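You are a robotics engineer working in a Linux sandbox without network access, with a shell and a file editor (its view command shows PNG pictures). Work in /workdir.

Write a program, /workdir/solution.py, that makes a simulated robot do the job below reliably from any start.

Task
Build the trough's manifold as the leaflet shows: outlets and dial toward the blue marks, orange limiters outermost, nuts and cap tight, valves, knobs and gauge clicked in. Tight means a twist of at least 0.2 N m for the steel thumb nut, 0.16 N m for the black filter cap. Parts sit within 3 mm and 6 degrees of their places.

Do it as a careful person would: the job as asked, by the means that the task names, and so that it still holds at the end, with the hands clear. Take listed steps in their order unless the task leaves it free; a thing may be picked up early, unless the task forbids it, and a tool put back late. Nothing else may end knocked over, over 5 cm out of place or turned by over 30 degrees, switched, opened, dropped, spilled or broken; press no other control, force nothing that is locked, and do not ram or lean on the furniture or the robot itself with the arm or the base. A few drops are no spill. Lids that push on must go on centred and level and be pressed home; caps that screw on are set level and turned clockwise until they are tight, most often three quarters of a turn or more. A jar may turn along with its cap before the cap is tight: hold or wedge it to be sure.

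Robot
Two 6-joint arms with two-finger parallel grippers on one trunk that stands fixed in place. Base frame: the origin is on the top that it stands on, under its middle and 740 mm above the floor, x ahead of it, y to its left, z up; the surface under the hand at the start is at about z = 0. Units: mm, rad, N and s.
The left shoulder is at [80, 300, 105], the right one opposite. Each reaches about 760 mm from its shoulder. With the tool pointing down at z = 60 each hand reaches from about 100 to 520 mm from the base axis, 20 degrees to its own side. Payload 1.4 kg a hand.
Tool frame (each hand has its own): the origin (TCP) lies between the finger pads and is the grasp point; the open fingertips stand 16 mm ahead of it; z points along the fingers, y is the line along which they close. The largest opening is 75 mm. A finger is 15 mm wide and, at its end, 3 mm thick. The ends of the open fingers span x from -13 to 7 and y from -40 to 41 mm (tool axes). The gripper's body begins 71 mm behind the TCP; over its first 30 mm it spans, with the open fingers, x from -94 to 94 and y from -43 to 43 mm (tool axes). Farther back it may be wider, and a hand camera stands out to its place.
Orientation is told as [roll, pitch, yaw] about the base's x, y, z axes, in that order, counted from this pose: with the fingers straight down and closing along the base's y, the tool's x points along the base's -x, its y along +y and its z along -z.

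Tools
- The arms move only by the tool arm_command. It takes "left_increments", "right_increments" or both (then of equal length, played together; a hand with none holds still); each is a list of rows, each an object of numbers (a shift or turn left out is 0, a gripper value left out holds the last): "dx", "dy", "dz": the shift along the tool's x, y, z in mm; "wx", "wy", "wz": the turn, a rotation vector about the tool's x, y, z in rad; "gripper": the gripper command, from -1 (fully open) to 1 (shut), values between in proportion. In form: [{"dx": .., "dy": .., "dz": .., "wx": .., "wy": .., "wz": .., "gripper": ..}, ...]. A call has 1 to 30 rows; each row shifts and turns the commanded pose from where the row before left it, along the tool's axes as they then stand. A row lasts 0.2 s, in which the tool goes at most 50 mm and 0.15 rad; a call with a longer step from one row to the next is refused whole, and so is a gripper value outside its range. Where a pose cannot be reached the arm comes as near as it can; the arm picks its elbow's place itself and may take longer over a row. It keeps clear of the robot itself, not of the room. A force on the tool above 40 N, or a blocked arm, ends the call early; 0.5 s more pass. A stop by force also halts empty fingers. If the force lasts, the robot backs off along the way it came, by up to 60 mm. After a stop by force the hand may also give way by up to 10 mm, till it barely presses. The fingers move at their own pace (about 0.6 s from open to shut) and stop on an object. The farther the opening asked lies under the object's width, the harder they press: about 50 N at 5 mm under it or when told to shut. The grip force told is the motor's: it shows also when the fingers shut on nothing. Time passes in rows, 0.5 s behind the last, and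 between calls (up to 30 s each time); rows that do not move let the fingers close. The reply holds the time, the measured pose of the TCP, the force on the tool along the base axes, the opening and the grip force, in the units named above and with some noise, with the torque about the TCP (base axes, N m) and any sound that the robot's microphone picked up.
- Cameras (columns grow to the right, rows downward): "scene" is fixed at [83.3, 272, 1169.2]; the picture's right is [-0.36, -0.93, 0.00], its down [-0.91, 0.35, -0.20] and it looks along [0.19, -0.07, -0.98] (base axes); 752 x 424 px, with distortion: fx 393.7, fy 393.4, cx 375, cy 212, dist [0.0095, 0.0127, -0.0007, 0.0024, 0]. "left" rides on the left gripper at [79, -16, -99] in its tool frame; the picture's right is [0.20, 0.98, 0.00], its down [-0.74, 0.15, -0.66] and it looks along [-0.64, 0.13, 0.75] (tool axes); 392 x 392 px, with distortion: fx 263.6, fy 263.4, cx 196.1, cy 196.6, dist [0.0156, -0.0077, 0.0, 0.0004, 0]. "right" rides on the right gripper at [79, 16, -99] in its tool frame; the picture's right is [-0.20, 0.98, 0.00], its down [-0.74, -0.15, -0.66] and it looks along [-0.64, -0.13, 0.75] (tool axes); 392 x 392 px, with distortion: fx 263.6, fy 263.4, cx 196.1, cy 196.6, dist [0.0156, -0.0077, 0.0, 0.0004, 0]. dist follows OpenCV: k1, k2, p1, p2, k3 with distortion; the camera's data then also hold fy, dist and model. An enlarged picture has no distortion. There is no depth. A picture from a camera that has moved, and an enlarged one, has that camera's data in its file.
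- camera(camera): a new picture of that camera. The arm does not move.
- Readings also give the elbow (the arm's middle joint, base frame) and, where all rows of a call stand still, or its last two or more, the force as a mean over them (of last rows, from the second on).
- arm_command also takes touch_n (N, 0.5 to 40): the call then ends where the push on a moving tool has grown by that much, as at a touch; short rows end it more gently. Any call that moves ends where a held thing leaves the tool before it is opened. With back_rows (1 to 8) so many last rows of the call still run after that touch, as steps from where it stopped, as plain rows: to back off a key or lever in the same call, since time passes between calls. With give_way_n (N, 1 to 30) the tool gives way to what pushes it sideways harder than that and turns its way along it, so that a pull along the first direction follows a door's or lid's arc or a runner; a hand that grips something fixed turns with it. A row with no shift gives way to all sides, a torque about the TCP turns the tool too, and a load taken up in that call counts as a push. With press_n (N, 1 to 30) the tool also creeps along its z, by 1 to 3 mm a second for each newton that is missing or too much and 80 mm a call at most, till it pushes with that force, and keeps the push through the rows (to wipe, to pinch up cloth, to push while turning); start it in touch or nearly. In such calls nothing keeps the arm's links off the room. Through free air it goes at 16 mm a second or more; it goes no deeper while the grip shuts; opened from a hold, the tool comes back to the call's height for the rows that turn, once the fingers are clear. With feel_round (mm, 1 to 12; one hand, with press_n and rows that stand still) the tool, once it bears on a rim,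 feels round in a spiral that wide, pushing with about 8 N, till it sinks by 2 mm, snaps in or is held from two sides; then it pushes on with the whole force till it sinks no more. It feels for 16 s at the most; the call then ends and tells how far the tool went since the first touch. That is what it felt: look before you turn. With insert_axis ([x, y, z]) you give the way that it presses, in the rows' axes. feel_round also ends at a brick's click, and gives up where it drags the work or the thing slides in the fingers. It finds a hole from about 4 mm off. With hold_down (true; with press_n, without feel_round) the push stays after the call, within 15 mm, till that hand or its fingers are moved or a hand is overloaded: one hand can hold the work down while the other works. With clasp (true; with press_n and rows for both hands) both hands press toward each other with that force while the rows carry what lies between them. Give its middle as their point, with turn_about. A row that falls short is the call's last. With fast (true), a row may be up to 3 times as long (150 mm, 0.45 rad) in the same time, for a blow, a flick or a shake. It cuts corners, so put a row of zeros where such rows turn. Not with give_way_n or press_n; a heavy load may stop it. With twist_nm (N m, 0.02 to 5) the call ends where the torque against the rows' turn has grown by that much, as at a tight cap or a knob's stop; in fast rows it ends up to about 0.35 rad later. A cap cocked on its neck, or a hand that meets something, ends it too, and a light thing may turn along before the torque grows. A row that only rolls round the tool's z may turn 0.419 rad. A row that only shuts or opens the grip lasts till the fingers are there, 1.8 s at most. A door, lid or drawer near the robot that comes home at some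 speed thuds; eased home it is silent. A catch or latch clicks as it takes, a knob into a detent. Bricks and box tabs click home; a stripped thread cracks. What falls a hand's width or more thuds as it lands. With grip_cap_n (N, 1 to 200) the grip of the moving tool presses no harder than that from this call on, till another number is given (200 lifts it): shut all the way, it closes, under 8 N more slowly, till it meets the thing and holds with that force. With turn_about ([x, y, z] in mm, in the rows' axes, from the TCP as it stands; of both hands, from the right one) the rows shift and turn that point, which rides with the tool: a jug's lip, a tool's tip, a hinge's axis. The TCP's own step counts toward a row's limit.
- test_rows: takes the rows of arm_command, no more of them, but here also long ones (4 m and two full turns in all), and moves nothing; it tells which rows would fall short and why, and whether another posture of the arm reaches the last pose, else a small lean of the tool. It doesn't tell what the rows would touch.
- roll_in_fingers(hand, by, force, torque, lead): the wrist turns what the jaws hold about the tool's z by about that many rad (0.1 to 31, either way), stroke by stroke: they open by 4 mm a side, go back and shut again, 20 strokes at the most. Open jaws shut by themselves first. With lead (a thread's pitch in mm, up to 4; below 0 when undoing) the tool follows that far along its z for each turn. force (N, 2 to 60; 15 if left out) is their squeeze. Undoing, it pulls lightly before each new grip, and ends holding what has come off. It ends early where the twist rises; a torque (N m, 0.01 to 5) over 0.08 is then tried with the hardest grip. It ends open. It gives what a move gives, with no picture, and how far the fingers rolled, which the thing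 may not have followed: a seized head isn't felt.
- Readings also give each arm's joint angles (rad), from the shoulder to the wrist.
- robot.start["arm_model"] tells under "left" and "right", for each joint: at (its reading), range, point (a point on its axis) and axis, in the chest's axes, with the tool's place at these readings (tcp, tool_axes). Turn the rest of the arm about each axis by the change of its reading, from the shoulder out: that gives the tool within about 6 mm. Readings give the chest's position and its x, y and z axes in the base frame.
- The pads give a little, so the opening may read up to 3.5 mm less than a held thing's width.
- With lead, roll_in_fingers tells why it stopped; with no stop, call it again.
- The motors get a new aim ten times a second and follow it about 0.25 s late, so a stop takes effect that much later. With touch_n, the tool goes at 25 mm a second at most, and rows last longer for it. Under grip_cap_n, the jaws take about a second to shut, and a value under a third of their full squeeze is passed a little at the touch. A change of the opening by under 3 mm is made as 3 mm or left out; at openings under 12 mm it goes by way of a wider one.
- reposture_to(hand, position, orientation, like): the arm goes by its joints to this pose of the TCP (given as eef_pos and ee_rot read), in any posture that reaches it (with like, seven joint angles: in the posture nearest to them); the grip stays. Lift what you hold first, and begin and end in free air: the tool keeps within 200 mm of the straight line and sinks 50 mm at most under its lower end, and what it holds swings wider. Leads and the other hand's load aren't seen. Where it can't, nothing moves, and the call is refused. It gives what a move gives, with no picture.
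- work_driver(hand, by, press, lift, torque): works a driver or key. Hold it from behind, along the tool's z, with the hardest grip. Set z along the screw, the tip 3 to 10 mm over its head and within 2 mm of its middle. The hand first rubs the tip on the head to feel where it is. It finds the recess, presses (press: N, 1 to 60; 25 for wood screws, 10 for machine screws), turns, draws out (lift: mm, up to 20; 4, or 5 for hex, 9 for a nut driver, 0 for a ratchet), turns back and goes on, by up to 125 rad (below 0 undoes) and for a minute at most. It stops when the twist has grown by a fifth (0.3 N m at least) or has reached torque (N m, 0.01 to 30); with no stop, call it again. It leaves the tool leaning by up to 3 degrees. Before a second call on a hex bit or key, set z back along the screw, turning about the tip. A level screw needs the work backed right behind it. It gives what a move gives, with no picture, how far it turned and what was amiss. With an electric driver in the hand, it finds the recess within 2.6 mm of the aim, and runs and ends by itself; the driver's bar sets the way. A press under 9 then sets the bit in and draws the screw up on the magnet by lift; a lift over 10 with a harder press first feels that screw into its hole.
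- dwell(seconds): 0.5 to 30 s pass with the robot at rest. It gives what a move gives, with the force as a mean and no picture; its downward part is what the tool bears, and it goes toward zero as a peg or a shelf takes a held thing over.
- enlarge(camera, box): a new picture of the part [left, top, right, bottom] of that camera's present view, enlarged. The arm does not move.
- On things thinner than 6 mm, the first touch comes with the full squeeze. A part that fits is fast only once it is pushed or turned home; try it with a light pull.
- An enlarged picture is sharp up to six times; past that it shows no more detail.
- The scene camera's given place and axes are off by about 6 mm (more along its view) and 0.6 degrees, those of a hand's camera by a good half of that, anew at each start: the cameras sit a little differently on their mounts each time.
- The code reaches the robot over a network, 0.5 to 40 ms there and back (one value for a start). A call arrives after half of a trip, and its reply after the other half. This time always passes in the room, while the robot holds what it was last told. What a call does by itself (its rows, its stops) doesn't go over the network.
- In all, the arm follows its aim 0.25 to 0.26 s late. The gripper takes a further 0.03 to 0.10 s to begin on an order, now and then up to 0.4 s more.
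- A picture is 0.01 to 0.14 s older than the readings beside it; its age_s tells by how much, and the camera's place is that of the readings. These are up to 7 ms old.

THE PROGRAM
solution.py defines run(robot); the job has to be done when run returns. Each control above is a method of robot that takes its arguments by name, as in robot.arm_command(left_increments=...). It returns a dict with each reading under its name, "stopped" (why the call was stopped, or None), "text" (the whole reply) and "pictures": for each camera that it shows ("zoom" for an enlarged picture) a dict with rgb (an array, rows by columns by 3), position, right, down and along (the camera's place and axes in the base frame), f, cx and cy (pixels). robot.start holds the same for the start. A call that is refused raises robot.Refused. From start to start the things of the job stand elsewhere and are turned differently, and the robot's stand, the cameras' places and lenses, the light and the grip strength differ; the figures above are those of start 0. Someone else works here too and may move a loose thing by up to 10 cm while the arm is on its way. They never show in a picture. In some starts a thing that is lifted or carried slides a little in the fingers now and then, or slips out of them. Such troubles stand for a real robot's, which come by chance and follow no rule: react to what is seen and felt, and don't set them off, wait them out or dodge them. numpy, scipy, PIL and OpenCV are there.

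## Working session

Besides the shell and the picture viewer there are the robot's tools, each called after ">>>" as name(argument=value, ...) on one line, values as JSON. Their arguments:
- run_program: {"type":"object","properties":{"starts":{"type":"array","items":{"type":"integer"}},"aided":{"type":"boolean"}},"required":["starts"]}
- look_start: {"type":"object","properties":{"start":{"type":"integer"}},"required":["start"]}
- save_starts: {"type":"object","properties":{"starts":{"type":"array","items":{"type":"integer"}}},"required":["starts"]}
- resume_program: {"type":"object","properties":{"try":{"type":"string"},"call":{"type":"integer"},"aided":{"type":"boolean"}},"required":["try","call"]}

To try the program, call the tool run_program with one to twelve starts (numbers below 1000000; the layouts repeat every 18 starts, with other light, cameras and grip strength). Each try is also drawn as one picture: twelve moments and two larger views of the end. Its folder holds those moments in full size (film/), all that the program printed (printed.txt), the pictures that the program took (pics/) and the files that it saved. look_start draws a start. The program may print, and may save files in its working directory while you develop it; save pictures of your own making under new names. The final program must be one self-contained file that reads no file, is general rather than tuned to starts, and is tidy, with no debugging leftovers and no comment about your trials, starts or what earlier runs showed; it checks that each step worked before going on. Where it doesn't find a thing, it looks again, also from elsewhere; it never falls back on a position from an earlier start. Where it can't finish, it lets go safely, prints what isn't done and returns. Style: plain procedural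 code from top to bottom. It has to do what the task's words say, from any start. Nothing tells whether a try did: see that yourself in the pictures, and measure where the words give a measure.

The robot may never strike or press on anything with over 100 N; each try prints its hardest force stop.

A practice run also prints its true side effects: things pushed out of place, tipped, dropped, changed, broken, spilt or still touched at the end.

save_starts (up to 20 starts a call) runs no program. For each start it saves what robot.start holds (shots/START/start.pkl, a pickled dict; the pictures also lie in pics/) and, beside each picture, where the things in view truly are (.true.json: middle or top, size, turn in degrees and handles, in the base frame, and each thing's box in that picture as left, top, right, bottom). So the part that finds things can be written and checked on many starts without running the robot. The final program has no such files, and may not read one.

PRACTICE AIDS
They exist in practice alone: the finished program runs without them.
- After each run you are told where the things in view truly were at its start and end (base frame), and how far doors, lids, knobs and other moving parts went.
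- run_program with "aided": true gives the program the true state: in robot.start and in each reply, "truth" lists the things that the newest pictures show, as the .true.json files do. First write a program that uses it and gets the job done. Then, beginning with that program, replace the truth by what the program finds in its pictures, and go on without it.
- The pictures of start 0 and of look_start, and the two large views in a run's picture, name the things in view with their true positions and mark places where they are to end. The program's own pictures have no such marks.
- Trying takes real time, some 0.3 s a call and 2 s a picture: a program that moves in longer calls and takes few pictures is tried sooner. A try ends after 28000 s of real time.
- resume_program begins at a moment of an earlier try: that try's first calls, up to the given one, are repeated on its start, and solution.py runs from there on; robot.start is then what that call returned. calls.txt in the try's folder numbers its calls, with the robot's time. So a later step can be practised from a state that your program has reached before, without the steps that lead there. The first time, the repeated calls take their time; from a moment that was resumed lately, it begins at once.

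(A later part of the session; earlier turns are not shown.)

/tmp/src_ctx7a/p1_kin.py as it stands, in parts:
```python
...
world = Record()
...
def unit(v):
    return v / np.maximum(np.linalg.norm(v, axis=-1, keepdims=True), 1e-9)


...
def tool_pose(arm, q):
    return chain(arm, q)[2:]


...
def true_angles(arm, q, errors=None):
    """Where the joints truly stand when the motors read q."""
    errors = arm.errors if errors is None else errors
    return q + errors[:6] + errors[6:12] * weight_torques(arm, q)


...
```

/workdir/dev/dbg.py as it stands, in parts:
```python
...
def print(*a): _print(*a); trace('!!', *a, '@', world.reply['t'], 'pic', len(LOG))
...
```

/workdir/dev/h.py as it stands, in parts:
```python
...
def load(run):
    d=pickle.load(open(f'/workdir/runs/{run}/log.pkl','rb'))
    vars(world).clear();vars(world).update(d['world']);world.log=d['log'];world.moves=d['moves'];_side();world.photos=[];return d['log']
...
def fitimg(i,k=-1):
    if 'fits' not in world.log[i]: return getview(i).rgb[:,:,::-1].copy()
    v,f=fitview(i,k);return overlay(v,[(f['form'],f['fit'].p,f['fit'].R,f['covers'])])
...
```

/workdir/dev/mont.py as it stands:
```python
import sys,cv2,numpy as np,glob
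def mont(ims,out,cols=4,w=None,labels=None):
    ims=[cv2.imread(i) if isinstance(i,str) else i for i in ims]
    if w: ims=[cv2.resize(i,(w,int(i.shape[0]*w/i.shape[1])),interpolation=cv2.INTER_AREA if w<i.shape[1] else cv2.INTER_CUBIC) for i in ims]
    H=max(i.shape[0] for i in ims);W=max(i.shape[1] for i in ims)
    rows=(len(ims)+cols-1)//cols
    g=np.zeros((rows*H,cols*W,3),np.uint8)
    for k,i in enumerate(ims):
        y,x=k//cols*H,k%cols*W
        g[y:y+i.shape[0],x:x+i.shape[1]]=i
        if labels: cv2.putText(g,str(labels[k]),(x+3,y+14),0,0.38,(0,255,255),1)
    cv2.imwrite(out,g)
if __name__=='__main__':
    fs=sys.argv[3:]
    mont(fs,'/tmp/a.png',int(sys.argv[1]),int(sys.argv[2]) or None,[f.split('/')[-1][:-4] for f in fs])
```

```bash
cd /workdir && cat src/p9_job.py dev/dbg.py dev/h.py dev/dry.py dev/tr.py dev/ed.py
```

```text
# ---------------------------------------------------------------- setting parts on their sites

# For each kind, from the board's top: the rim that its foot passes, where the foot then rests, and where it ends.
HEIGHTS = {"pipe": (24, 0, 0), "nut": (24, 11.5, 4.3), "filter": (53, 26, 26), "cap": (53, 48.7, 44),
           "limiter": (54, 26, 26), "valve": (54, 46, 45), "knob": (82, 73, 72), "gauge": (54, 46, 45)}


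def stand(part, y, height):
    """Notes that a part stands upright on the line through the studs."""
    yaw = heading(part.R[:, 0]) if part.kind == "gauge" else heading(world.board.R[:, 0])
    part.seat, part.p, part.R = (y, height), on_board(0, y, height), rot(2, yaw)


def seen_standing(arm, part, site):
    """Tells whether a part shows on its measured site, and notes its height and its turn there."""
    (y, height), (_, loose, home) = part.seat, HEIGHTS[part.kind]
    fit = seen_at(arm, part.kind, site.p, part.R, 5, [(site.form, site.p, site.R)], 3)
    ray = unit(fit.p - camera_pose(arm, arm.read)[0])
    off = fit.p - site.p
    off -= ray * (off[:2] @ ray[:2]) / (ray[:2] @ ray[:2] + 0.05)
    trace("  stands", off, round(height + off[2], 1), round(tilt_of(fit.R), 1), round(np.degrees(heading(fit.R[:, 0] @ site.R)), 1))
    if fit.share < 0.5 or fit.colour < 0.15 or length(off[:2]) > 2.5 or not home - 4 < height + off[2] < loose + 4:
        return False
    part.R = world.board.R @ site.R.T @ fit.R
    stand(part, y, height + off[2])
    site.p = site.p + off[2] * Z
    return True


def check_standing(part, arm=None, highest=np.inf):
    """Makes sure that a part stands on its site, by a look from where the hand is and by others if need be."""
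    for from_way in [None] * (arm is not None) + [Z, unit(Z - 0.6 * X)]:
        arm = arm if from_way is None else look_at(part.p, 150, from_way)
        site = site_at(*part.seat)
        if measure_site(arm, site, (SHAPES[part.kind], part.p, part.R)) and seen_standing(arm, part, site):
            if part.seat[1] < highest:
                return
    if part.seat[1] < highest:
        world.board.in_doubt = site.doubt > 1
        lose(part, part.p)
    raise Trouble("the %s does not sit in its place" % part.kind)


def set_on(step):
    """Brings a part to its site and lets go of it there."""
    rim, loose, _ = HEIGHTS[step.kind]
    goals = spun(on_board(0, step.y, rim - DEPTHS[step.kind][0]), world.board.R)
    move = fetch(loose_parts(step.kind, step.colour), goals)
    set_in(move.arm, site_at(step.y, rim), move.goal[1])
    let_go(move.arm)
    step.part, step.arm = move.part, move.arm
    stand(step.part, step.y, loose)


def set_pipe_on(step):
    """Sets the pipe over both studs, its outlets toward the blue marks."""
    pipe = world.pipe
    move = fetch([pipe], only(world.board.p, world.board.R))
    site = site_at(0, HEIGHTS["pipe"][0])
    site.radius, site.feet = 150, np.outer(LUG_Y, Y)
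    set_in(move.arm, site, world.board.R)
    let_go(move.arm)
    stand(pipe, 0, 0)
    for y in LUG_Y:
        arm, site = look_at(on_board(0, y, 10), 170, unit(Z - 0.7 * X)), site_at(y, 0)
        site.radius = 80
        find_site(arm, site, (SHAPES["pipe"], pipe.p, pipe.R))
        form = joined([(SHAPES["pipe"], -y * Y, np.eye(3))])
        fit = find_shape(close_up(arm, site.p, 80), form, [(site.p, site.R)], 8, [4, 4, 2, 0.01, 0.01, 0.02])
        trace("  lug", fit.p - site.p, round(fit.share, 2), round(fit.count))
        if fit.share < 0.45 or length(fit.p - site.p) > 5.5:
            raise Trouble("the pipe does not lie over both studs")
    step.part = pipe


# ---------------------------------------------------------------- screwing and pressing

YAW_STEP = 0.13
# For each threaded kind: its pitch, the turn in rad that is more than enough, and the twist in N m that it needs.
THREADS = {"nut": (1.0, 70, 0.2), "cap": (1.5, 35, 0.16)}


def grip_point(part, foot):
    return foot + (GRIPS[part.kind][2] + 16) * Z


def turning_runs(part, foot, width):
    """The runs of yaws through which an open hand can turn clockwise round a standing part."""
    runs, p = [], grip_point(part, foot)
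    for arm in world.arms:
        yaws = heading(p - arm.base) + np.arange(2, -2.01, -YAW_STEP)
        q, gap = room_for(arm, p, rot(2, yaws) @ DOWN, width + 11, skip=[part])
        margin = joint_margin(arm, q)
        ends = np.flatnonzero(np.diff(np.r_[False, (gap > 1.5) & (margin > 0.04), False]))
        ease = np.minimum(gap / 9, 1) + np.minimum(margin / 0.3, 1) - length(p - arm.base) / 500
        ease += world.unrest * world.random.random(len(yaws))
        runs += [Record(arm=arm, yaws=yaws[a:b], ease=ease[a:b]) for a, b in ends.reshape(-1, 2)]
    if not runs:
        raise Trouble("no hand can reach the %s from above" % part.kind)
    return runs


def come_over(arm, part, yaw, width):
    """Brings the open hand over a standing part and sees its site. Returns the point at which to grip it.

    A part that does not show from there is looked for once; if it is nowhere else, the grip will tell.
    """
    come_near(arm, grip_point(part, part.p), rot(2, yaw) @ DOWN, width + 11)
    site = site_at(*part.seat)
    find_site(arm, site, (SHAPES[part.kind], part.p, part.R))
    if not seen_standing(arm, part, site) and not part.trusted:
        part.trusted = True
        check_standing(part)
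        return come_over(arm, part, yaw, width)
    return grip_point(part, site.p)


def twist_of(arm):
    """The twist against a clockwise turn in N m, as told and as the lag of the roll joint shows it."""
    return np.array([world.reply[arm.name + "_ft_torque"][2], (arm.aim - arm.read)[5] * STIFFNESS[5] / 1000])


def turn_stroke(arm, part, p, yaws, lowest):
    """Turns the open hand back, grips and turns clockwise. Returns how often the twist was felt to be enough.

    The grip point p follows the part: down its thread, and sideways to where it has drawn the hand.
    """
    (width, _, _), (pitch, _, needed) = GRIPS[part.kind], THREADS[part.kind]
    path = solve(arm, p, rot(2, yaws) @ DOWN)
    glide(arm, np.vstack([path[path[:, 5] < arm.q[5]][::-1], path[:2]]))
    if length(arm.p - p) > 2.5:
        settle(arm, path[1])
        glide(arm, path[2:3])
    idle, felt, places = twist_of(arm), 0, [p.copy()]
    trace("   idle", arm.p - p)
    shut_on(arm, part, width)
    for piece in np.array_split(yaws[3:], len(yaws) // 8 + 1):
        p[2] = max(p[2] - pitch * len(piece) * YAW_STEP / (2 * np.pi), lowest)
        try:
            glide(arm, solve(arm, p, rot(2, piece) @ DOWN), push=2)
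        except Trouble:
            felt += (twist_of(arm) - idle)[0] > 1.1 * needed
            break
        trace("   twist", (twist_of(arm) - idle) * 100, idle * 100, arm.p - p)
        places.append(arm.p)
        felt += (twist_of(arm) - idle).min() > 1.1 * needed
        if felt == 2:
            break
    set_opening(arm, width + 11)
    p[:2] += 0.5 * (np.mean(places, 0) - p)[:2]
    return felt


def screw_tight(part):
    """Turns a nut or the cap down until it sits on its seat and the twist is enough."""
    width, home, enough = GRIPS[part.kind][0], HEIGHTS[part.kind][2], THREADS[part.kind][1]
    runs = turning_runs(part, on_board(0, part.seat[0], home), width)
    run = max(runs, key=lambda run: len(run.yaws) + run.ease.mean() + 9 * world.unrest * world.random.random())
    arm, yaws = run.arm, run.yaws
    trace("screw", part.kind, arm.name, len(yaws))
    if len(yaws) < 7:
        raise Trouble("there is no room to turn the %s" % part.kind)
    p = come_over(arm, part, yaws[len(yaws) // 2], width)
    lowest, felt = p[2] - part.seat[1] + home, 0
    come_down(arm, p, rot(2, yaws[len(yaws) // 2]) @ DOWN)
    for _ in range(int(enough / YAW_STEP / (len(yaws) - 3))):
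        felt += turn_stroke(arm, part, p, yaws, lowest)
        if felt >= 2:
            break
    let_go(arm)
    stand(part, part.seat[0], home + p[2] - lowest)
    if felt < 2:
        raise Trouble("the %s is not tight" % part.kind)
    check_standing(part, arm, home + 2.7)


def press_home(arm, part):
    """Presses the gripped part down until it clicks, tries it with a light pull and lets go."""
    q, world.heard = arm.q.copy(), ""
    for force in (8, 14, 20, 25, 30, 34):
        push_down(arm, q, force)
        clicked = "snap" in world.heard or "click" in world.heard
        if clicked:
            break
    push_down(arm, q, 0)
    q, height = arm.q.copy(), arm.p[2]
    push_down(arm, q, -3)
    fast = arm.p[2] - height < 3.5
    trace("  pressed", force, clicked, round(arm.p[2] - height, 1))
    push_down(arm, q, 0)
    let_go(arm)
    if not (clicked or fast):
        raise Trouble("the %s did not click in" % part.kind)
    check_standing(part, arm)


def click_in(part):
    """Grips a valve or knob from above and presses it home."""
    width = GRIPS[part.kind][0]
    run = max(turning_runs(part, part.p, width), key=lambda run: run.ease.max())
    yaw = run.yaws[run.ease.argmax()]
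    come_down(run.arm, come_over(run.arm, part, yaw, width), rot(2, yaw) @ DOWN)
    shut_on(run.arm, part, width)
    press_home(run.arm, part)


# ---------------------------------------------------------------- the gauge

def find_dial(gauge):
    """Looks at one face of the standing gauge, and makes its x point out of the white dial."""
    head = gauge.p + 42 * Z
    arm = look_at(head, 170, unit(0.8 * Z - gauge.R[:, 0] * np.sign(gauge.R[0, 0] + 1e-9)))
    site = site_at(*gauge.seat)
    find_site(arm, site, (SHAPES["gauge"], gauge.p, gauge.R))
    if not seen_standing(arm, gauge, site):
        check_standing(gauge)
        raise Trouble("the gauge was not seen")
    view = close_up(arm, site.p + 42 * Z, 30)
    side = unit(view.p - head) @ gauge.R[:, 0]
    face = apply(rot(0, np.arange(12) * np.pi / 6), [10.8 * np.sign(side), 0, 9])
    pixels = project(view, site.p + 42 * Z + face @ gauge.R.T)
    white = sample(colours_of(arm, view.rgb)["white"], pixels[None]).mean()
    trace("  dial", round(side, 2), round(white, 2))
    if abs(side) < 0.3:
        raise Trouble("the gauge's face was not seen")
    if (white > 0.4) != (side > 0):
        gauge.R = gauge.R @ rot(2, np.pi)


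def dial_miss(gauge):
    """The turn that would bring the dial toward the blue marks."""
    return wrap(heading(-world.board.R[:, 0]) - heading(gauge.R[:, 0]))


def gauge_grips(gauge):
    """The ways to grip the standing gauge across its faces or its rim, and how far each can turn it."""
    grips = []
    for width, quarter in ((21.4, 1), (40, 0)):
        for run in turning_runs(gauge, gauge.p, 40):
            for yaw in heading(gauge.R[:, 0]) + np.arange(quarter - 6, 7, 2) * np.pi / 2:
                if run.yaws[-1] <= yaw <= run.yaws[0]:
                    for miss in dial_miss(gauge) + np.array([-2, 0, 2]) * np.pi:
                        by = np.clip(yaw + miss, run.yaws[-1], run.yaws[0]) - yaw
                        cost = 9 * abs(miss - by) + 0.1 * abs(by) + width / 100 - 0.1 * run.ease.mean()
                        grips.append(Record(arm=run.arm, yaw=yaw, width=width, by=by, cost=cost))
    if not grips:
        raise Trouble("no hand can turn the gauge")
    return grips


def aim_gauge(gauge):
    """Turns the gauge in its socket until the dial faces the marks, then presses it home."""
    find_dial(gauge)
    for _ in range(6):
        grip = min(gauge_grips(gauge), key=lambda grip: grip.cost)
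        arm, before = grip.arm, dial_miss(gauge)
        p = come_over(arm, gauge, grip.yaw, grip.width)
        trace("gauge", arm.name, round(grip.yaw, 2), grip.width, round(grip.by, 2), round(before, 3), round(dial_miss(gauge), 3))
        come_down(arm, p, rot(2, grip.yaw - wrap(dial_miss(gauge) - before)) @ DOWN)
        shut_on(arm, gauge, grip.width)
        yaws = grip.yaw + np.linspace(0, grip.by, int(abs(grip.by) / YAW_STEP) + 2)
        glide(arm, solve(arm, p, rot(2, yaws[1:]) @ DOWN))
        gauge.R = rot(2, grip.by + wrap(dial_miss(gauge) - before)) @ gauge.R
        if abs(dial_miss(gauge)) < 0.02:
            press_home(arm, gauge)
            break
        let_go(arm)
    else:
        raise Trouble("the gauge does not turn")
    find_dial(gauge)
    if abs(dial_miss(gauge)) > 0.08:
        raise Trouble("the dial does not face the marks")


# ---------------------------------------------------------------- the job

def leaflet_steps():
    order = [("pipe", "brass", 0)] + [("nut", "grey", y) for y in LUG_Y]
    order += [("filter", "grey", FILTER_Y), ("cap", "black", FILTER_Y)]
    order += [("limiter", colour, y) for colour, y in zip(("orange", "green", "green", "orange"), OUTLET_Y)]
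    order += [("valve", "grey", y) for y in OUTLET_Y] + [("knob", "blue", y) for y in OUTLET_Y]
    order += [("gauge", "black", GAUGE_Y)]
    return [Record(kind=kind, colour=colour, y=y, part=None) for kind, colour, y in order]


def do_step(step):
    """Sets a part on its site, unless it stands there already, and fastens it."""
    if step.part is not None and step.part.p is None and not search(step.part):
        stand(step.part, step.y, HEIGHTS[step.kind][1])
    if step.part is None or step.part.seat is None:
        step.part = None
        set_pipe_on(step) if step.kind == "pipe" else set_on(step)
    if step.kind in THREADS:
        screw_tight(step.part)
    elif step.kind in ("valve", "knob"):
        click_in(step.part)
    elif step.kind == "gauge":
        aim_gauge(step.part)
    elif step.kind != "pipe":
        check_standing(step.part, None if world.unrest else step.arm)
    stand(step.part, step.y, HEIGHTS[step.kind][2])
    step.part.placed = True


def find_board_again():
    """Finds the board with all that stands on it after it has been moved."""
    before = world.board
    photograph(before.p)
    find_board()
    measure_board()
    for part in world.parts:
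        if part.p is not None and part.seat and length(part.p - before.p - before.R @ np.r_[0, part.seat]) < 1:
            part.p, part.R = on_board(0, *part.seat), world.board.R @ before.R.T @ part.R


def free_hands():
    """Leaves both hands empty and in free air; what is still held goes back to where it was taken."""
    rest(1.5)
    for arm in world.arms:
        if arm.held and is_empty(arm):
            lose(arm.held.part, arm.p)
            arm.held = None
        if clearance(arm, arm.q, arm.width, load_balls(arm)) < 15:
            rise(arm, HOVER) if arm.held else let_go(arm)
        if arm.held:
            lay_down(arm, *arm.held.origin)


def persist(action, *arguments):
    """Does something, and begins it anew from a safe state where it goes wrong."""
    for attempt in range(10):
        world.unrest = min(0.25 * attempt, 1)
        try:
            if attempt:
                free_hands()
                if world.board is not None and world.board.in_doubt:
                    find_board_again()
            return action(*arguments)
        except Trouble as trouble:
            print("Setback:", trouble)
    raise Trouble("too many setbacks")


def stand_clear():
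    free_hands()
    for arm in world.arms:
        park(arm)


def run(robot):
    set_up(robot)
    steps = leaflet_steps()
    try:
        persist(survey)
        while steps:
            persist(do_step, steps[0])
            steps.pop(0)
        print("The manifold is built.")
    except Trouble:
        print("Not done:", ", ".join("%s %s" % (step.colour, step.kind) for step in steps))
    try:
        persist(stand_clear)
    except Trouble:
        print("The hands could not be drawn back.")


# ================= development only
import pickle, time, os, glob, traceback
np.set_printoptions(precision=1, suppress=True, linewidth=200)
LOG, MOVES = [], []
_out = open('trace.txt', 'w', buffering=1)
_print = print
def trace(*a): _print(*a, file=_out)
def print(*a): _print(*a); trace('!!', *a, '@', world.reply['t'], 'pic', len(LOG))
_view_of = view_of
def view_of(arm, picture):
    v = _view_of(arm, picture)
    pic = dict(picture); pic['rgb'] = cv2.imencode('.jpg', picture['rgb'], [cv2.IMWRITE_JPEG_QUALITY, 97, cv2.IMWRITE_JPEG_SAMPLING_FACTOR, cv2.IMWRITE_JPEG_SAMPLING_FACTOR_444])[1]
    LOG.append(dict(arm=arm.name, pic=pic, width=arm.width, errors=arm.errors.copy(), wood=arm.wood.copy(), t=world.reply['t'], tag=getattr(world, 'tag', None),
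                    held=arm.held and (arm.held.part.kind, arm.held.p, arm.held.R)))
    v.index = len(LOG) - 1
    return v
_close_up = close_up
def close_up(*a, **k):
    v = _close_up(*a, **k); LOG[-1]['range'] = v.range
    return v
_find_shape = find_shape
def find_shape(view, form, poses, within, spread, covers=(), tries=3):
    fit = _find_shape(view, form, poses, within, spread, covers, tries)
    LOG[view.index].setdefault('fits', []).append(dict(form=form, poses=poses if len(poses) < 12 else poses[:1], within=within, spread=spread, covers=covers, fit=fit, cam=(view.p, view.R, view.tool_p, view.tool_R)))
    if world.pipe is not None: _out.write('#%d' % view.index)
    return fit
_take_readings = take_readings
def take_readings(reply):
    _take_readings(reply)
    MOVES.append(dict({k: v for k, v in reply.items() if k != 'pictures'}, aims=[a.aim for a in world.arms], reads=[a.read for a in world.arms], tag=getattr(world, 'tag', None)))
    for l in reply['text'].split('\n'):
        if l.startswith('heard'): trace('   ', l)
def frozen():
    return {k: v for k, v in vars(world).items() if k not in ('robot', 'photos', 'heard')}
def save():
    pickle.dump(dict(world=frozen(), log=LOG, moves=MOVES), open('log.pkl', 'wb'))
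def _key(r): return np.r_[r['t'], r['left_eef_pos'], r['right_eef_pos']]
def checkpoint(name):
    rest(0.5)
    run = os.path.basename(os.getcwd())
    trace('=== CHECKPOINT', name, 't', world.reply['t'], 'cpu', round(time.process_time()))
    pickle.dump((_key(world.reply), pickle.dumps(frozen())), open(f'/workdir/ck/{run}_{name}.pkl', 'wb'))
def begin(robot):
    """True if resumed"""
    if robot.start.get('t', 0) < 1:
        set_up(robot); return False
    found = [(pickle.load(open(f, 'rb')), f) for f in sorted(glob.glob('/workdir/ck/*_%s_*.pkl' % os.path.basename(os.getcwd()).split('_')[1]))[::-1]]
    (key, data), f = min(found, key=lambda x: length(x[0][0] - _key(robot.start)))
    _print('resumed', f, length(key - _key(robot.start)).round(1))
    assert length(key - _key(robot.start)) < 3
    vars(world).update(pickle.loads(data)); world.robot = robot; world.photos = []; world.heard = ''
    for arm in world.arms: arm.told.side = arm.side
    take_readings(robot.start)
    return True
LIMIT = 99
def run(robot):
    try:
        if not begin(robot):
            world.steps = leaflet_steps(); persist(survey)
        done = 0
        while world.steps and done < LIMIT:
            checkpoint('%02d%s' % (18 - len(world.steps), world.steps[0].kind))
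            persist(do_step, world.steps[0]); world.steps.pop(0); done += 1
        checkpoint('%02dend' % (18 - len(world.steps)))
        print('BUILT' if not world.steps else 'LIMIT')
    except Trouble:
        print('NOT DONE', len(world.steps), world.steps[0].kind)
    except Exception:
        print(traceback.format_exc()[-700:])
    finally:
        save()
    try: persist(stand_clear)
    except Trouble: print('not clear')
"""offline harness"""
import pickle,sys,glob,json,time
sys.path.insert(0,'/workdir/dev')
for _f in sorted(glob.glob('/workdir/src/p*.py')): exec(compile(open(_f).read(),_f,'exec'))
from mont import mont
trace=print
np.set_printoptions(precision=2,suppress=True,linewidth=220)
TRUTH=pickle.load(open('/workdir/dev/truth18.pkl','rb'))
def boot(s):
    d=pickle.load(open(f'/workdir/shots/{s%18}/start.pkl','rb'))
    set_up(Record(start=d)); return world.arms
def armof(n): return world.arms[n=='right']
def overlay(view,items,scale=1):
    im=cv2.resize(view.rgb[:,:,::-1].copy(),None,fx=scale,fy=scale,interpolation=cv2.INTER_CUBIC)
    for item in items:
        pts,px,n=outline(view,*item)
        if len(px)==0: continue
        pl,cl=edges_near(view,px,n,2);met=((abs(pl)<1.4)&(cl>0)).any(1)
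        for u,ok in zip(px,met):
            cv2.circle(im,tuple(np.rint(((u+.5)*scale-.5)*16).astype(int)),16,(0,255,0) if ok else (0,0,255),-1,cv2.LINE_AA,4)
    return im

PAL=dict(blue=(255,0,0),green=(0,255,0),orange=(0,80,255),brass=(0,220,255),white=(255,255,255),black=(160,0,160))
def classmap(view):
    m=colours_of(view.arm,cv2.GaussianBlur(view.rgb,(0,0),0.8));im=np.zeros(view.rgb.shape,np.float32)+m['grey'][...,None]*110
    for k,c in PAL.items(): im=im*(1-m[k][...,None])+m[k][...,None]*c
    return im.astype(np.uint8)
def load(run):
    d=pickle.load(open(f'/workdir/runs/{run}/log.pkl','rb'))
    vars(world).clear();vars(world).update(d['world']);world.log=d['log'];world.moves=d['moves'];_side();world.photos=[];return d['log']
def loadck(name):
    vars(world).clear();vars(world).update(pickle.loads(pickle.load(open(f'/workdir/ck/{name}.pkl','rb'))[1]));world.photos=[];_side()
def fitview(i,k=-1,scale=1):
    v=getview(i);f=world.log[i]['fits'][k];v.p,v.R,v.tool_p,v.tool_R=f['cam'];return v,f
def fitimg(i,k=-1):
    if 'fits' not in world.log[i]: return getview(i).rgb[:,:,::-1].copy()
    v,f=fitview(i,k);return overlay(v,[(f['form'],f['fit'].p,f['fit'].R,f['covers'])])
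def sheet(idx,cols=4,w=None,out='/tmp/a.png'): mont([fitimg(i) for i in idx],out,cols,w,[str(i%len(world.log)) for i in idx])
def getview(i,keep=False):
    e=world.log[i];arm=armof(e['arm']);arm.width=e['width'];arm.wood=e['wood']
    if not keep and len(e['errors'])==23: set_errors(arm,e['errors'].copy())
    v=view_of(arm,dict(e['pic'],rgb=cv2.imdecode(e['pic']['rgb'],1)));v.index=i;v.tag=e['tag'];v.range=e.get('range',220 if v.f>270 else 300);return v

KN={'mesh filter':'filter','flow limiter':'limiter','thumb nut':'nut','filter cap':'cap','valve head':'valve','valve knob':'knob','gauge':'gauge'}
def truth_of(s): return [(k,np.array(t['centre']),t) for t in TRUTH[s%18] for n,k in KN.items() if n in t['name']]

def _side():
    for arm in world.arms:
        if hasattr(arm,"told"): arm.told.side=arm.side
def upgrade():
    for arm in world.arms:
        if not hasattr(arm,'told'):
            arm.told=Record(base=arm.base.copy(),tilt=np.eye(3)); arm.first=solve(arm.told,arm.base+[338,-6*arm.side,119],DOWN)
            set_errors(arm,ERROR_MEAN); locate(arm)
def topmap(title='',marks=()):
    s=0.55; im=np.full((int(900*s),int(1700*s),3),255,np.uint8)
    P=lambda v:(int((950-v[1])*s),int((750-v[0])*s))
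    for b in obstacles():
        c=(170,170,170) if b[5]<20 else (100,100,100)
        cv2.line(im,P(b[:2]),P(b[2:4]),c,max(int(2*b[4]*s),1)) 
    g=GRID[::2,::2].reshape(-1,3); g=g[room_gaps(g+20*Z)<0]
    for v in g: cv2.circle(im,P(v),1,(200,200,255),-1)
    for p in world.parts:
        if p.p is not None and not p.placed and p.kind!='pipe':
            c=dict(PAL,grey=(0,0,0))[p.colour]; cv2.line(im,P(p.p),P(p.p+p.R[:,2]*SIZES[p.kind][0]),c,int(2*SIZES[p.kind][1]*s)); cv2.putText(im,p.kind[:3],P(p.p+[0,-20,0]),0,0.35,(0,0,200))
    for v in marks: cv2.circle(im,P(v),3,(0,0,255),-1)
    cv2.putText(im,title,(5,15),0,0.5,(0,0,0)); return im
"""dry run of the whole job on a survey state with perfect senses"""
exec(open('/workdir/dev/h.py').read())
OUT=[]
def trace(*a):
    if a[0] in SIZES and len(a)>7: OUT.append(f'{a[0][:3]}:{a[1][0]}{a[2]}/{a[6]}>{a[7]}')
    if a[0]=='screw': OUT.append(f'sc{a[2][0]}{a[3]}')
    if a[0]=="gauge" and len(a)<8: OUT.append(f'g{a[1][0]}{a[4]}')
_print=print
def print(*a): OUT.append('!!'+' '.join(map(str,a)))
MINGAP=[]
def send(arm,aims,stride=45,opening=None):
    arm.aim=np.array(aims[-1]); arm.read=arm.aim.copy(); locate(arm)
    if opening is not None: arm.width=opening
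def rest(s): pass
def set_opening(arm,o,squeeze=200): arm.width=o;arm.squeeze=0
def shut_on(arm,part,width): arm.width=width;arm.squeeze=30
def seen_at(arm,kind,p,R,*a,**k): return Record(p=p,R=R,share=1,colour=1,count=99)
def measure_held(arm): pass
def measure_site(arm,site,cover): site.doubt=1; return True
def poise(arm,p,R,h,w):
    q=solve(arm,p,R)
    if joint_margin(arm,q)<-0.01: raise Trouble('poise out of reach')
    send(arm,[motor_angles(arm,q-SHOULDER_JOINT*h/reach_of(arm,q))])
def lower_in(arm,site,depth):
    send(arm,[motor_angles(arm,solve(arm,arm.p+(depths_in(arm,site).mean()-depth)*Z,arm.R))]); return depth
def sink(arm,h,tries=3):
    send(arm,[motor_angles(arm,arm.q+SHOULDER_JOINT*(arm.p[2]-h)/reach_of(arm,arm.q))])
def turn_stroke(arm,part,p,yaws,lowest): p[2]=lowest; return 2
def press_home(arm,part): let_go(arm); check_standing(part,arm)
def find_dial(g): look_at(g.p + 42 * Z, 170, unit(0.8 * Z - g.R[:, 0] * np.sign(g.R[0, 0] + 1e-9)))
def find_shape(view,form,poses,*a,**k): return Record(p=poses[0][0],R=poses[0][1],share=1,colour=1,count=99)
def close_up(*a): return None
_lay=lay_down
def lay_down(arm,p,R):
    part=arm.held.part; _lay(arm,p,R); note_rest(part,p,R); OUT.append('+')
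def search(part):
    note_rest(part,*part.was); return True
_lose=lose
def lose(part,last):
    if part.p is not None: part.was=part.p,part.R
    _lose(part,last)
def prepare(name):
    loadck(name)
    if not hasattr(world.arms[0],'told'):
        upgrade(); old=[p for p in world.parts if p.kind!='pipe']; allS=world.sightings
        for n in list(range(4,len(allS),16))+[len(allS)]:
            world.sightings=allS[:n]; calibrate(22)
        gather_parts(); A=[];B=[]
        for o in old:
            n=min([p for p in world.parts if p.kind==o.kind],key=lambda p:length(p.p-o.p)); A.append(o.p[:2]);B.append(n.p[:2])
        A,B=np.array(A),np.array(B)
        x=least_squares(lambda x:(A@rot(2,x[2])[:2,:2].T+x[:2]-B).ravel(),np.zeros(3),loss='soft_l1').x
        for t in (world.board,world.bench,world.pipe): t.p=rot(2,x[2])@t.p+[*x[:2],0]; t.R=rot(2,x[2])@t.R
        world.parts.append(world.pipe)
if __name__=='__main__':
  for name in sys.argv[1:]:
    prepare(name); OUT.clear(); t0=time.time()
    for step in leaflet_steps():
        try: persist(do_step,step)
        except Trouble:
            OUT.append('FAILED '+step.kind); break
    _print(name,round(time.time()-t0),__import__('re').sub(r'(!![^!]*)\1+',r'\1(rep) ',' '.join(OUT))[:900],flush=True)
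"""compact trace: tr.py run [from-step [to-step]]"""
import sys,re
L=open(f'/workdir/runs/{sys.argv[1]}/trace.txt').read().split('\n')
a=int(sys.argv[2]) if len(sys.argv)>2 else 0;b=int(sys.argv[3]) if len(sys.argv)>3 else (a if len(sys.argv)>2 else 99)
step=-1;out=[]
for l in L:
    m=re.match(r'=== CHECKPOINT (\d+)(\w+) t (\S+)',l)
    if m: step=int(m[1])
    if not a<=step<=b: continue
    if m: out.append(f'\n== {m[1]}{m[2]} {m[3]}');continue
    idx=re.findall(r'#(\d+)',l);l=re.sub(r'#\d+','',l).strip();l=re.sub(r'\[ +','[',re.sub(r' +',' ',l)).replace(' ]',']')
    n=[float(x) for x in re.findall(r'-?\d+\.?\d*',l)];i='#'+idx[-1] if idx else ''
    w=l.split(' ')[0]
    if w=='settled': out.append('~')
    elif w=='twist': out.append('' if min(n[:2])<12 else f'T{n[0]:.0f}/{n[1]:.0f}')
    elif w=='held': out.append('h' if max(map(abs,n[:3]))<1.2 and n[6]>.6 else f'{i}h{n[:3]}{max(map(abs,n[3:6])):.0f},{n[6]}'.replace(' ',''))
    elif w=='site': out.append('s' if max(map(abs,n[:3]))<1.5 and n[6]>.6 and n[7]>45 else f'{i}s{n[:3]}{n[6]},{n[7]:.0f}'.replace(' ',''))
    elif w=='gripped': out.append(f'g{n[0]}')
    elif l: out.append(i+l+';')
print(' '.join(o for o in out if o))
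def sub(f,a,b,n=1):
    f='/workdir/src/'+[x for x in __import__('os').listdir('/workdir/src') if x.startswith(f)][0]
    s=open(f).read(); assert s.count(a)>=1,(f,a); assert n==0 or s.count(a)==n,(f,a,s.count(a)); open(f,'w').write(s.replace(a,b))
def between(f,a,b,new):
    f='/workdir/src/'+[x for x in __import__('os').listdir('/workdir/src') if x.startswith(f)][0]
    s=open(f).read(); i=s.index(a); j=s.index(b,i) if b else len(s); open(f,'w').write(s[:i]+new+s[j:])
```

```bash
cd /workdir && ls runs | tail -40; for s in 23; do python dev/tr.py 033_start$s 8 9 | cut -c1-3500; done; python dev/tr.py 033_start32 17 18 | cut -c1-4000; python dev/tr.py 033_start34 1 2 | cut -c1-4000
```

```text
025_start0
026_start0
027_start0
028_start0
029_start0
030_start0
030_start7
031_start7
032_start1
032_start12
032_start13
032_start14
032_start15
032_start16
032_start2
032_start3
032_start4
032_start6
032_start8
032_start9
033_start18
033_start19
033_start23
033_start24
033_start28
033_start29
033_start30
033_start32
033_start34
033_start35
033_start43
033_start56
034_start0
034_start1
034_start2
034_start3
034_start4
034_start5
035_start0
035_start1

== 08limiter 1360.8 limiter right 1.3 [600.1 -34.5 0.] 0 0 38 38 1360.8; #297see limiter [0.2 -2.4 1.3] 0.8 0.42 97; ~ down [5.8 -1.4 4.6]; g14.3 h h #300s[-1.4,0.8,3.5]0.81,149 ~ ~ h s ~ entry [3.]; stir; entry [4.5]; #303s[-1.3,0.7,2.4]0.76,141 #304see limiter [-0.1 0. -0.2] 0.49 0.04 10; stands [-0. 0. -0.3] 25.7 0.0 -0.9; #305s[1.1,1.5,3.5]0.77,182 #306see limiter [0.9 0.7 -1.4] 0.7 0.1 46; stands [0.1 0.2 0.2] 26.2 0.7 -0.2; #307s[-1.5,0.5,2.0]0.73,181 #308see limiter [1.1 -0.2 -0.9] 0.64 0.08 34; stands [0.1 -0.1 0.5] 26.5 0.7 -0.4; !! Setback: the limiter does not sit in its place @ 1413.2 pic 309; #311found limiter [339.4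 137.1 12.] 0 [(0, 6)]; !! Setback: no limiter can be taken to its place @ 1426.7 pic 312; !! Setback: no limiter can be taken to its place @ 1429.7 pic 312; !! Setback: no limiter can be taken to its place @ 1431.9 pic 312; !! Setback: no limiter can be taken to its place @ 1434.1 pic 312; !! Setback: no limiter can be taken to its place @ 1436.3 pic 312; !! Setback: no limiter can be taken to its place @ 1438.5 pic 312; !! Setback: no limiter can be taken to its place @ 1440.7 pic 312; !! Setback: no limiter can be taken to its place @ 1442.9 pic 312; !! Setback: no limiter can be taken to its place @ 1445.1 pic 312; !! NOT DONE 10 limiter @ 1445.1 pic 312;

== 17gauge 1784.8 gauge left 3.0 [309.1 863.6 11.1] 90 0 45 45 1784.8; #404see gauge [-1. -0.2 -1.7] 0.73 0.81 89; ~ ~ ~ down [1.1 -0.2 -1.6]; g38.4 #405h[-3.8,-1.2,4.1]33,0.66 #406h[-3.6,1.7,3.7]9,0.68 #407s[-0.2,0.6,2.5]0.87,159 ~ h s ~ entry [6.9]; #410s[-2.9,0.8,0.8]0.84,139 #411see gauge [0.5 1.1 -6.5] 0.25 0.23 34; stands [0.4 1.1 -6.4] 39.6 0.4 -44.5; s #413see gauge [-0.4 -2.6 -4.5] 0.27 0.27 42; stands [0.9 -1. -6.8] 39.2 0.4 -52.4; #414s[-2.9,0.5,1.0]0.81,124 #415see gauge [-1.4 -0.6 -2.4] 0.29 0.14 44; stands [-0.1 -0.4 -4.2] 41.8 0.9 -54.8; !! Setback: the gauge does not sit in its place @ 1837.2 pic 416; #579s[-3.0,2.9,0.9]0.82,156 #580see gauge [0.3 0.1 -4.2] 0.34 0.41 40; stands [0.3 0.2 -4.] 42.0 0.1 -54.3; #581s[-3.7,1.6,1.0]0.83,135 #582see gauge [-1.7 1.3 -5.] 0.22 0.2 31; stands [-0.3 1.4 -6.7] 39.3 1.2 -53.1; #583s[-3.1,1.8,1.4]0.87,149 #584see gauge [-1.4 -0.7 -2.8] 0.26 0.17 37; stands [-0.1 -0.5 -4.3] 41.7 1.2 -45.1; !! Setback: the gauge does not sit in its place @ 2107.9 pic 585; #728s[-3.2,3.2,0.5]0.84,177 #729see gauge [0.2 1.3 -5.3] 0.26 0.32 40; stands [0.7 0.8 -6.1] 39.9 0.1 -45.5; #730s[-2.6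,3.8,0.8]0.83,161 #731see gauge [-1.2 -0. -2.6] 0.32 0.39 50; stands [-0.9 -0.5 -3.2] 42.8 0.6 -52.3; #732s[-3.4,2.1,1.0]0.81,112 #733see gauge [-0.7 1.1 -5.9] 0.23 0.28 32; stands [0.1 1. -6.6] 39.4 0.4 -52.9; !! Setback: the gauge does not sit in its place @ 2367.9 pic 734; #862s[-3.4,2.4,0.6]0.82,163 #863see gauge [-3.7 2.2 0.7] 0.28 0.29 50; stands [-0.7 -0.1 -3.9] 42.1 0.8 -44.2; s #865see gauge [-4.6 -0.8 -4.] 0.21 0.32 36; stands [-0.7 0.8 -7.9] 38.1 0.2 -49.7; s #867see gauge [-1.7 -1.8 -2.7] 0.25 0.16 41; stands [0.2 -1. -5.1] 40.9 0.3 -49.0; !! Setback: the gauge does not sit in its place @ 2616.4 pic 868; #1035found gauge [418.3 574.8 22.9] 90 [(90, 9)]; gauge left 2.5 [418.3 574.8 22.9] 90 90 0 0 2866.9; #1036see gauge [-9.3 -5.2 -0.5] 0.28 0.2 53; !! Setback: the gauge is not where it had been @ 2879.8 pic 1037; #1081found gauge [377.3 592.2 22.9] 90 [(90, 6), (90, 5)]; gauge left 2.6 [377.3 592.2 22.9] 90 90 0 0 2940.8; #1082see gauge [-2.1 -12.3 -1.8] 0.29 0.39 54; !! Setback: the gauge is not where it had been @ 2957.7 pic 1083; #1198!! Setback: no gauge can be taken to its place @ 3153.1 pic 1199; #1333!! Setback: no gauge can be taken to its place @ 3382.2 pic 1334; #1463!! Setback: no gauge can be taken to its place @ 3587.3 pic 1464; #1574!! Setback: no gauge can be taken to its place @ 3774.5 pic 1575; !! NOT DONE 1 gauge @ 3774.5 pic 1575;

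== 01nut 350.9 nut left 3.0 [236.5 237.9 7.4] 78 0 23 55 350.9; #197see nut [-1.4 -0.9 0.] 0.77 0.81 100; ~ ~ down [-0.8 -1.6 -0.2]; g23.5 #198h[1.1,-2.3,-0.0]13,0.83 h #200s[3.6,3.1,-3.0]0.71,66 ~ h s entry [5.8]; depth [10.6]; screw nut left 17; #203s[-2.7,1.4,1.2]0.9,107 #204see nut [3.6 -1.8 5.8] 0.22 0.86 38; stands [2.4 -2.7 8.9] 20.4 1.1 -1.1; #205s[-1.7,1.9,-0.7]0.9,69 #206see nut [3.6 -1.1 1.5] 0.17 0.68 23; stands [2.6 -1.9 6.] 17.5 0.6 -0.6; s #208see nut [6.3 4.1 -1.4] 0.21 0.77 31; stands [1.8 4.2 9.8] 21.3 0.3 -0.7; !! Setback: the nut does not sit in its place @ 392.4 pic 209; #226found nut [416.4 147.8 33.] 180 [(180, 8), (180, 9)]; nut right 3.1 [181.5 158.2 7.4] 77 0 22 55 418.4; #227see nut [-0.6 2.3 0.1] 0.74 0.33 121; ~ down [-0.7 -0.3 0.5]; g23.8 #228h[2.2,-0.5,-1.4]8,0.74 h #230s[-1.6,1.5,1.5]0.88,81 ~ h s ~ entry [3.2]; depth [9.7]; screw nut left 17; #233s[-2.9,-0.7,1.2]0.84,97 #234see nut [-0.3 1. -2.3] 0.73 0.87 129; stands [-0.5 0.9 -1.7] 9.8 0.2 -0.6; ~ down [0.3 1. 1.4]; idle [0.8 -0.3 1.]; g23.8 idle [1.5 0.9 0.4]; g23.5 idle [0.3 0.6 0.5]; g23.8 idle [0.5 -0.9 0.1]; g23.8 idle [0.3 0.1 0.2]; g23.5 idle [-0.6 -0.1 -0.2]; g23.8 idle [-0.4 -0. 1.]; g23.8 idle [-1. -0. 0.4]; g23.8 idle [-1.3 0.1 0.3]; g23.5 idle [-0.6 -0.4 0.2]; g23.8 idle [-0.3 0. 0.2]; g23.8 idle [-0.6 -0. 0.3]; g23.5 idle [-1. -0.1 0.9]; g23.8 idle [-0.8 0.1 0.7]; g23.8 idle [-0.7 0.2 0.2]; g23.8 ~ idle [1.5 -0.5 0.7]; g23.8 idle [0.2 -0.2 0.6]; g23.8 idle [-0.6 1.2 -0.1]; g23.5 idle [-1.1 0.4 0.2]; g23.8 idle [-0.8 0.6 0.2]; g23.8 T43/49 idle [-0.9 1.7 0.5]; g23.8 T32/34 T47/50 #235s[-8.2,2.0,-0.4]0.62,66 #236see nut [-1.4 0.1 1.3] 0.79 0.85 143; stands [-0.3 0.2 -1.] 3.3 0.2 -0.3; 
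== 02nut 723.9 !! Setback: no nut can be taken to its place @ 723.9 pic 237; !! Setback: no nut can be taken to its place @ 755.9 pic 237; !! Setback: no nut can be taken to its place @ 787.9 pic 237; !! Setback: no nut can be taken to its place @ 820.0 pic 237; !! Setback: no nut can be taken to its place @ 852.0 pic 237; !! Setback: no nut can be taken to its place @ 884.0 pic 237; !! Setback: no nut can be taken to its place @ 916.0 pic 237; !! Setback: no nut can be taken to its place @ 948.1 pic 237; !! Setback: no nut can be taken to its place @ 980.1 pic 237; !! Setback: no nut can be taken to its place @ 1012.1 pic 237; !! NOT DONE 16 nut @ 1012.1 pic 237;
```

```bash
cd /workdir && cat > /tmp/v1.py <<'E'
exec(open('/workdir/dev/h.py').read())
load('033_start23'); a=[fitimg(i) for i in (304,306,308)]
load('033_start32'); b=[fitimg(i) for i in (404,405,406,408,409,410,411,413,415)]
load('033_start34'); c=[fitimg(i) for i in (197,198,199,200,201,202,203,204,205,206,208,226)]
mont(a+b+c,'/tmp/a.png',6,300,[str(i) for i in (304,306,308,404,405,406,408,409,410,411,413,415,197,198,199,200,201,202,203,204,205,206,208,226)])
E
python /tmp/v1.py
```

```text
(no output)
```

View /tmp/a.png

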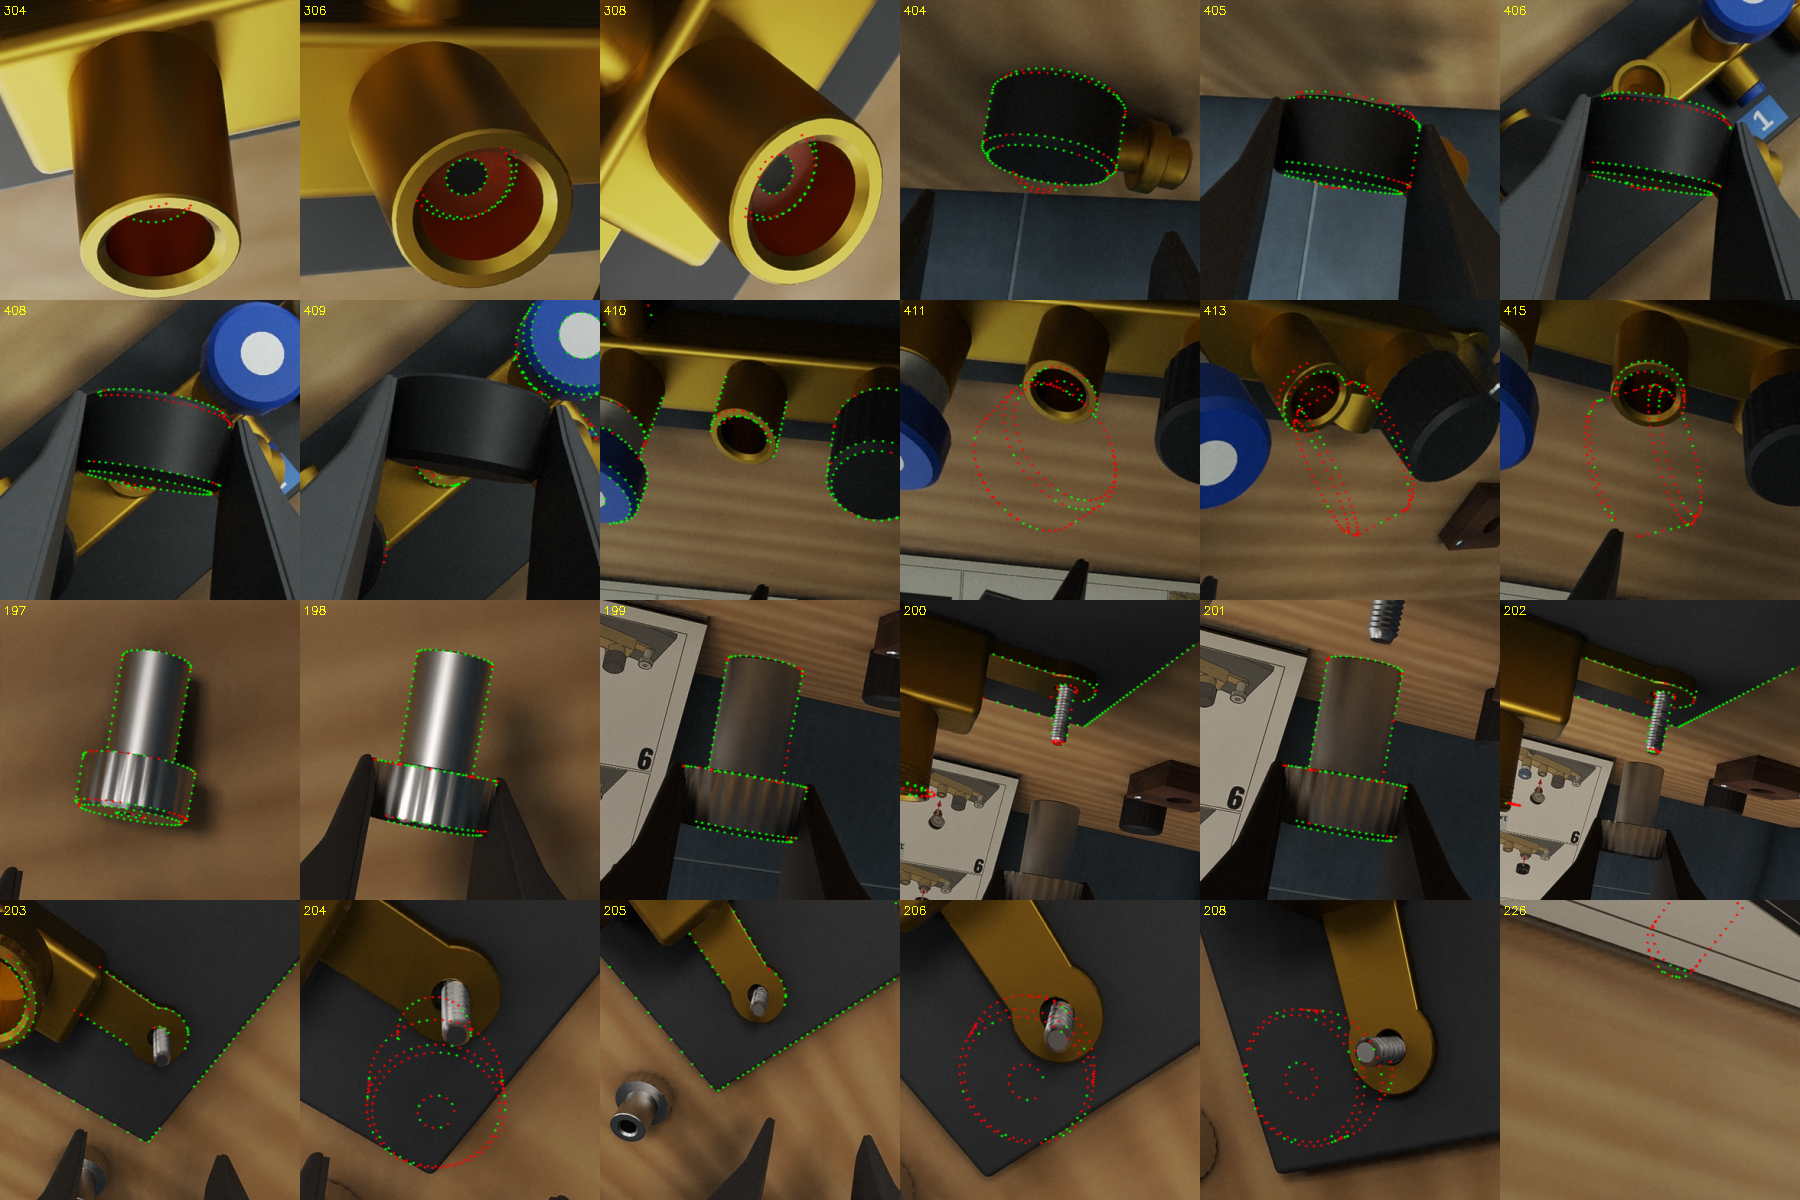

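```bash
cd /workdir && cat > /tmp/v1.py <<'E'
exec(open('/workdir/dev/h.py').read())
load('033_start34')
arm=world.arms[0]
for m in world.moves:
    if 364<m['t']<385:
        q=true_angles(arm,m['reads'][0]);p,R=tool_pose(arm,q)
        a=tool_pose(arm,true_angles(arm,m['aims'][0]))[0]
        print(m['t'],p.round(1),(a-p).round(1),m['left_grip_width'],m['left_contact_force'],[l for l in m['text'].split('\n') if 'heard' in l or 'stop' in l])
for i in (200,202,203,205): 
    f=world.log[i]['fits'][-1];print(i,world.log[i]['t'],f['fit'].p,f['cam'][0],unit(f['fit'].p-f['cam'][0]), np.sqrt(np.diag(np.linalg.inv(f['fit'].certainty[:3,:3]))))
for i in (198,199,201): 
    f=world.log[i]['fits'][-1];print(i,world.log[i]['t'],f['fit'].p,f['fit'].R[:,2])
mont([fitimg(i) for i in (200,202)],'/tmp/a.png',2,800,['200','202'])
E
python /tmp/v1.py; ls runs/033_start34 runs/033_start34/film
```

```text
364.4 [263.1 222.   23.1] [-1.1  0.4 -2. ] 40.6 [-3.7, 0.7, 0.5] []
365.5 [262.7 221.6  23. ] [-0.7  0.8 -2. ] 23.5 [0.4, 0.0, 0.6] []
366.8 [264.6 221.2  66.1] [-1.3  0.7  5.3] 23.5 [1.7, -0.6, -1.8] []
367.9 [264.7 221.1  66. ] [-1.4  0.8  5.4] 23.5 [0.2, -1.2, -1.8] []
370.9 [294.6 127.5  98.5] [ 2.1 -1.1  1.8] 23.5 [0.6, -0.4, 1.1] []
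371.9 [294.6 127.5  98.7] [ 2.1 -1.1  1.6] 23.5 [1.6, -2.2, 0.4] []
373.4 [335.6 135.6  81.3] [ 1.3 -0.8 -3.8] 23.5 [-1.6, -0.9, 1.6] []
376.2 [335.1 136.4  74.3] [ 1.8 -1.6  3.1] 23.5 [1.3, 0.7, -1.5] []
377.9 [336.6 136.   64.2] [-0.9  0.8 -2.8] 23.5 [0.1, 3.1, -1.4] []
378.6 [337.4 136.9  62.5] [-1.9  0.3 -3.1] 23.5 [-0.3, 1.9, 0.0] []
379.8 [337.4 137.3  57.7] [-2.6  1.9 -6.9] 23.5 [-0.1, -0.5, 2.3] []
380.7 [336.8 137.   56.5] [-2.   2.2 -5.7] 34.7 [0.4, 0.1, 0.5] []
382.0 [337.9 136.  101.4] [-0.   0.6  3.7] 34.7 [0.3, 1.0, -2.2] []
383.1 [338.  135.8 101.4] [-0.1  0.7  3.7] 34.7 [0.3, -0.1, -1.6] []
200 371.9 [341.61 137.08  33.03] [168.17  84.78  87.56] [ 0.92  0.28 -0.29] [0.42 0.15 0.16]
202 376.2 [341.62 137.72  33.36] [208.61  93.17  63.73] [ 0.93  0.31 -0.21] [0.63 0.25 0.23]
203 386.7 [335.25 135.29  24.69] [268.36  83.07 210.04] [ 0.33  0.26 -0.91] [0.09 0.06 0.21]
205 389.8 [336.28 135.79  22.77] [305.42 107.09 178.65] [ 0.19  0.18 -0.97] [0.11 0.14 0.41]
198 367.9 [24.53 -0.05 26.13] [-0.83 -0.   -0.55]
199 371.9 [24.89 -0.19 25.37] [-0.82 -0.01 -0.57]
201 376.2 [24.92 -0.2  25.41] [-0.82 -0.01 -0.57]
runs/033_start34:
calls.txt
film
film.png
log.pkl
pics
printed.txt
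solution.py
trace.txt

runs/033_start34/film:
00_0s.png
01_33s.png
02_68s.png
03_107s.png
04_152s.png
05_222s.png
06_319s.png
07_442s.png
08_610s.png
09_718s.png
10_884s.png
11_1046s.png
```

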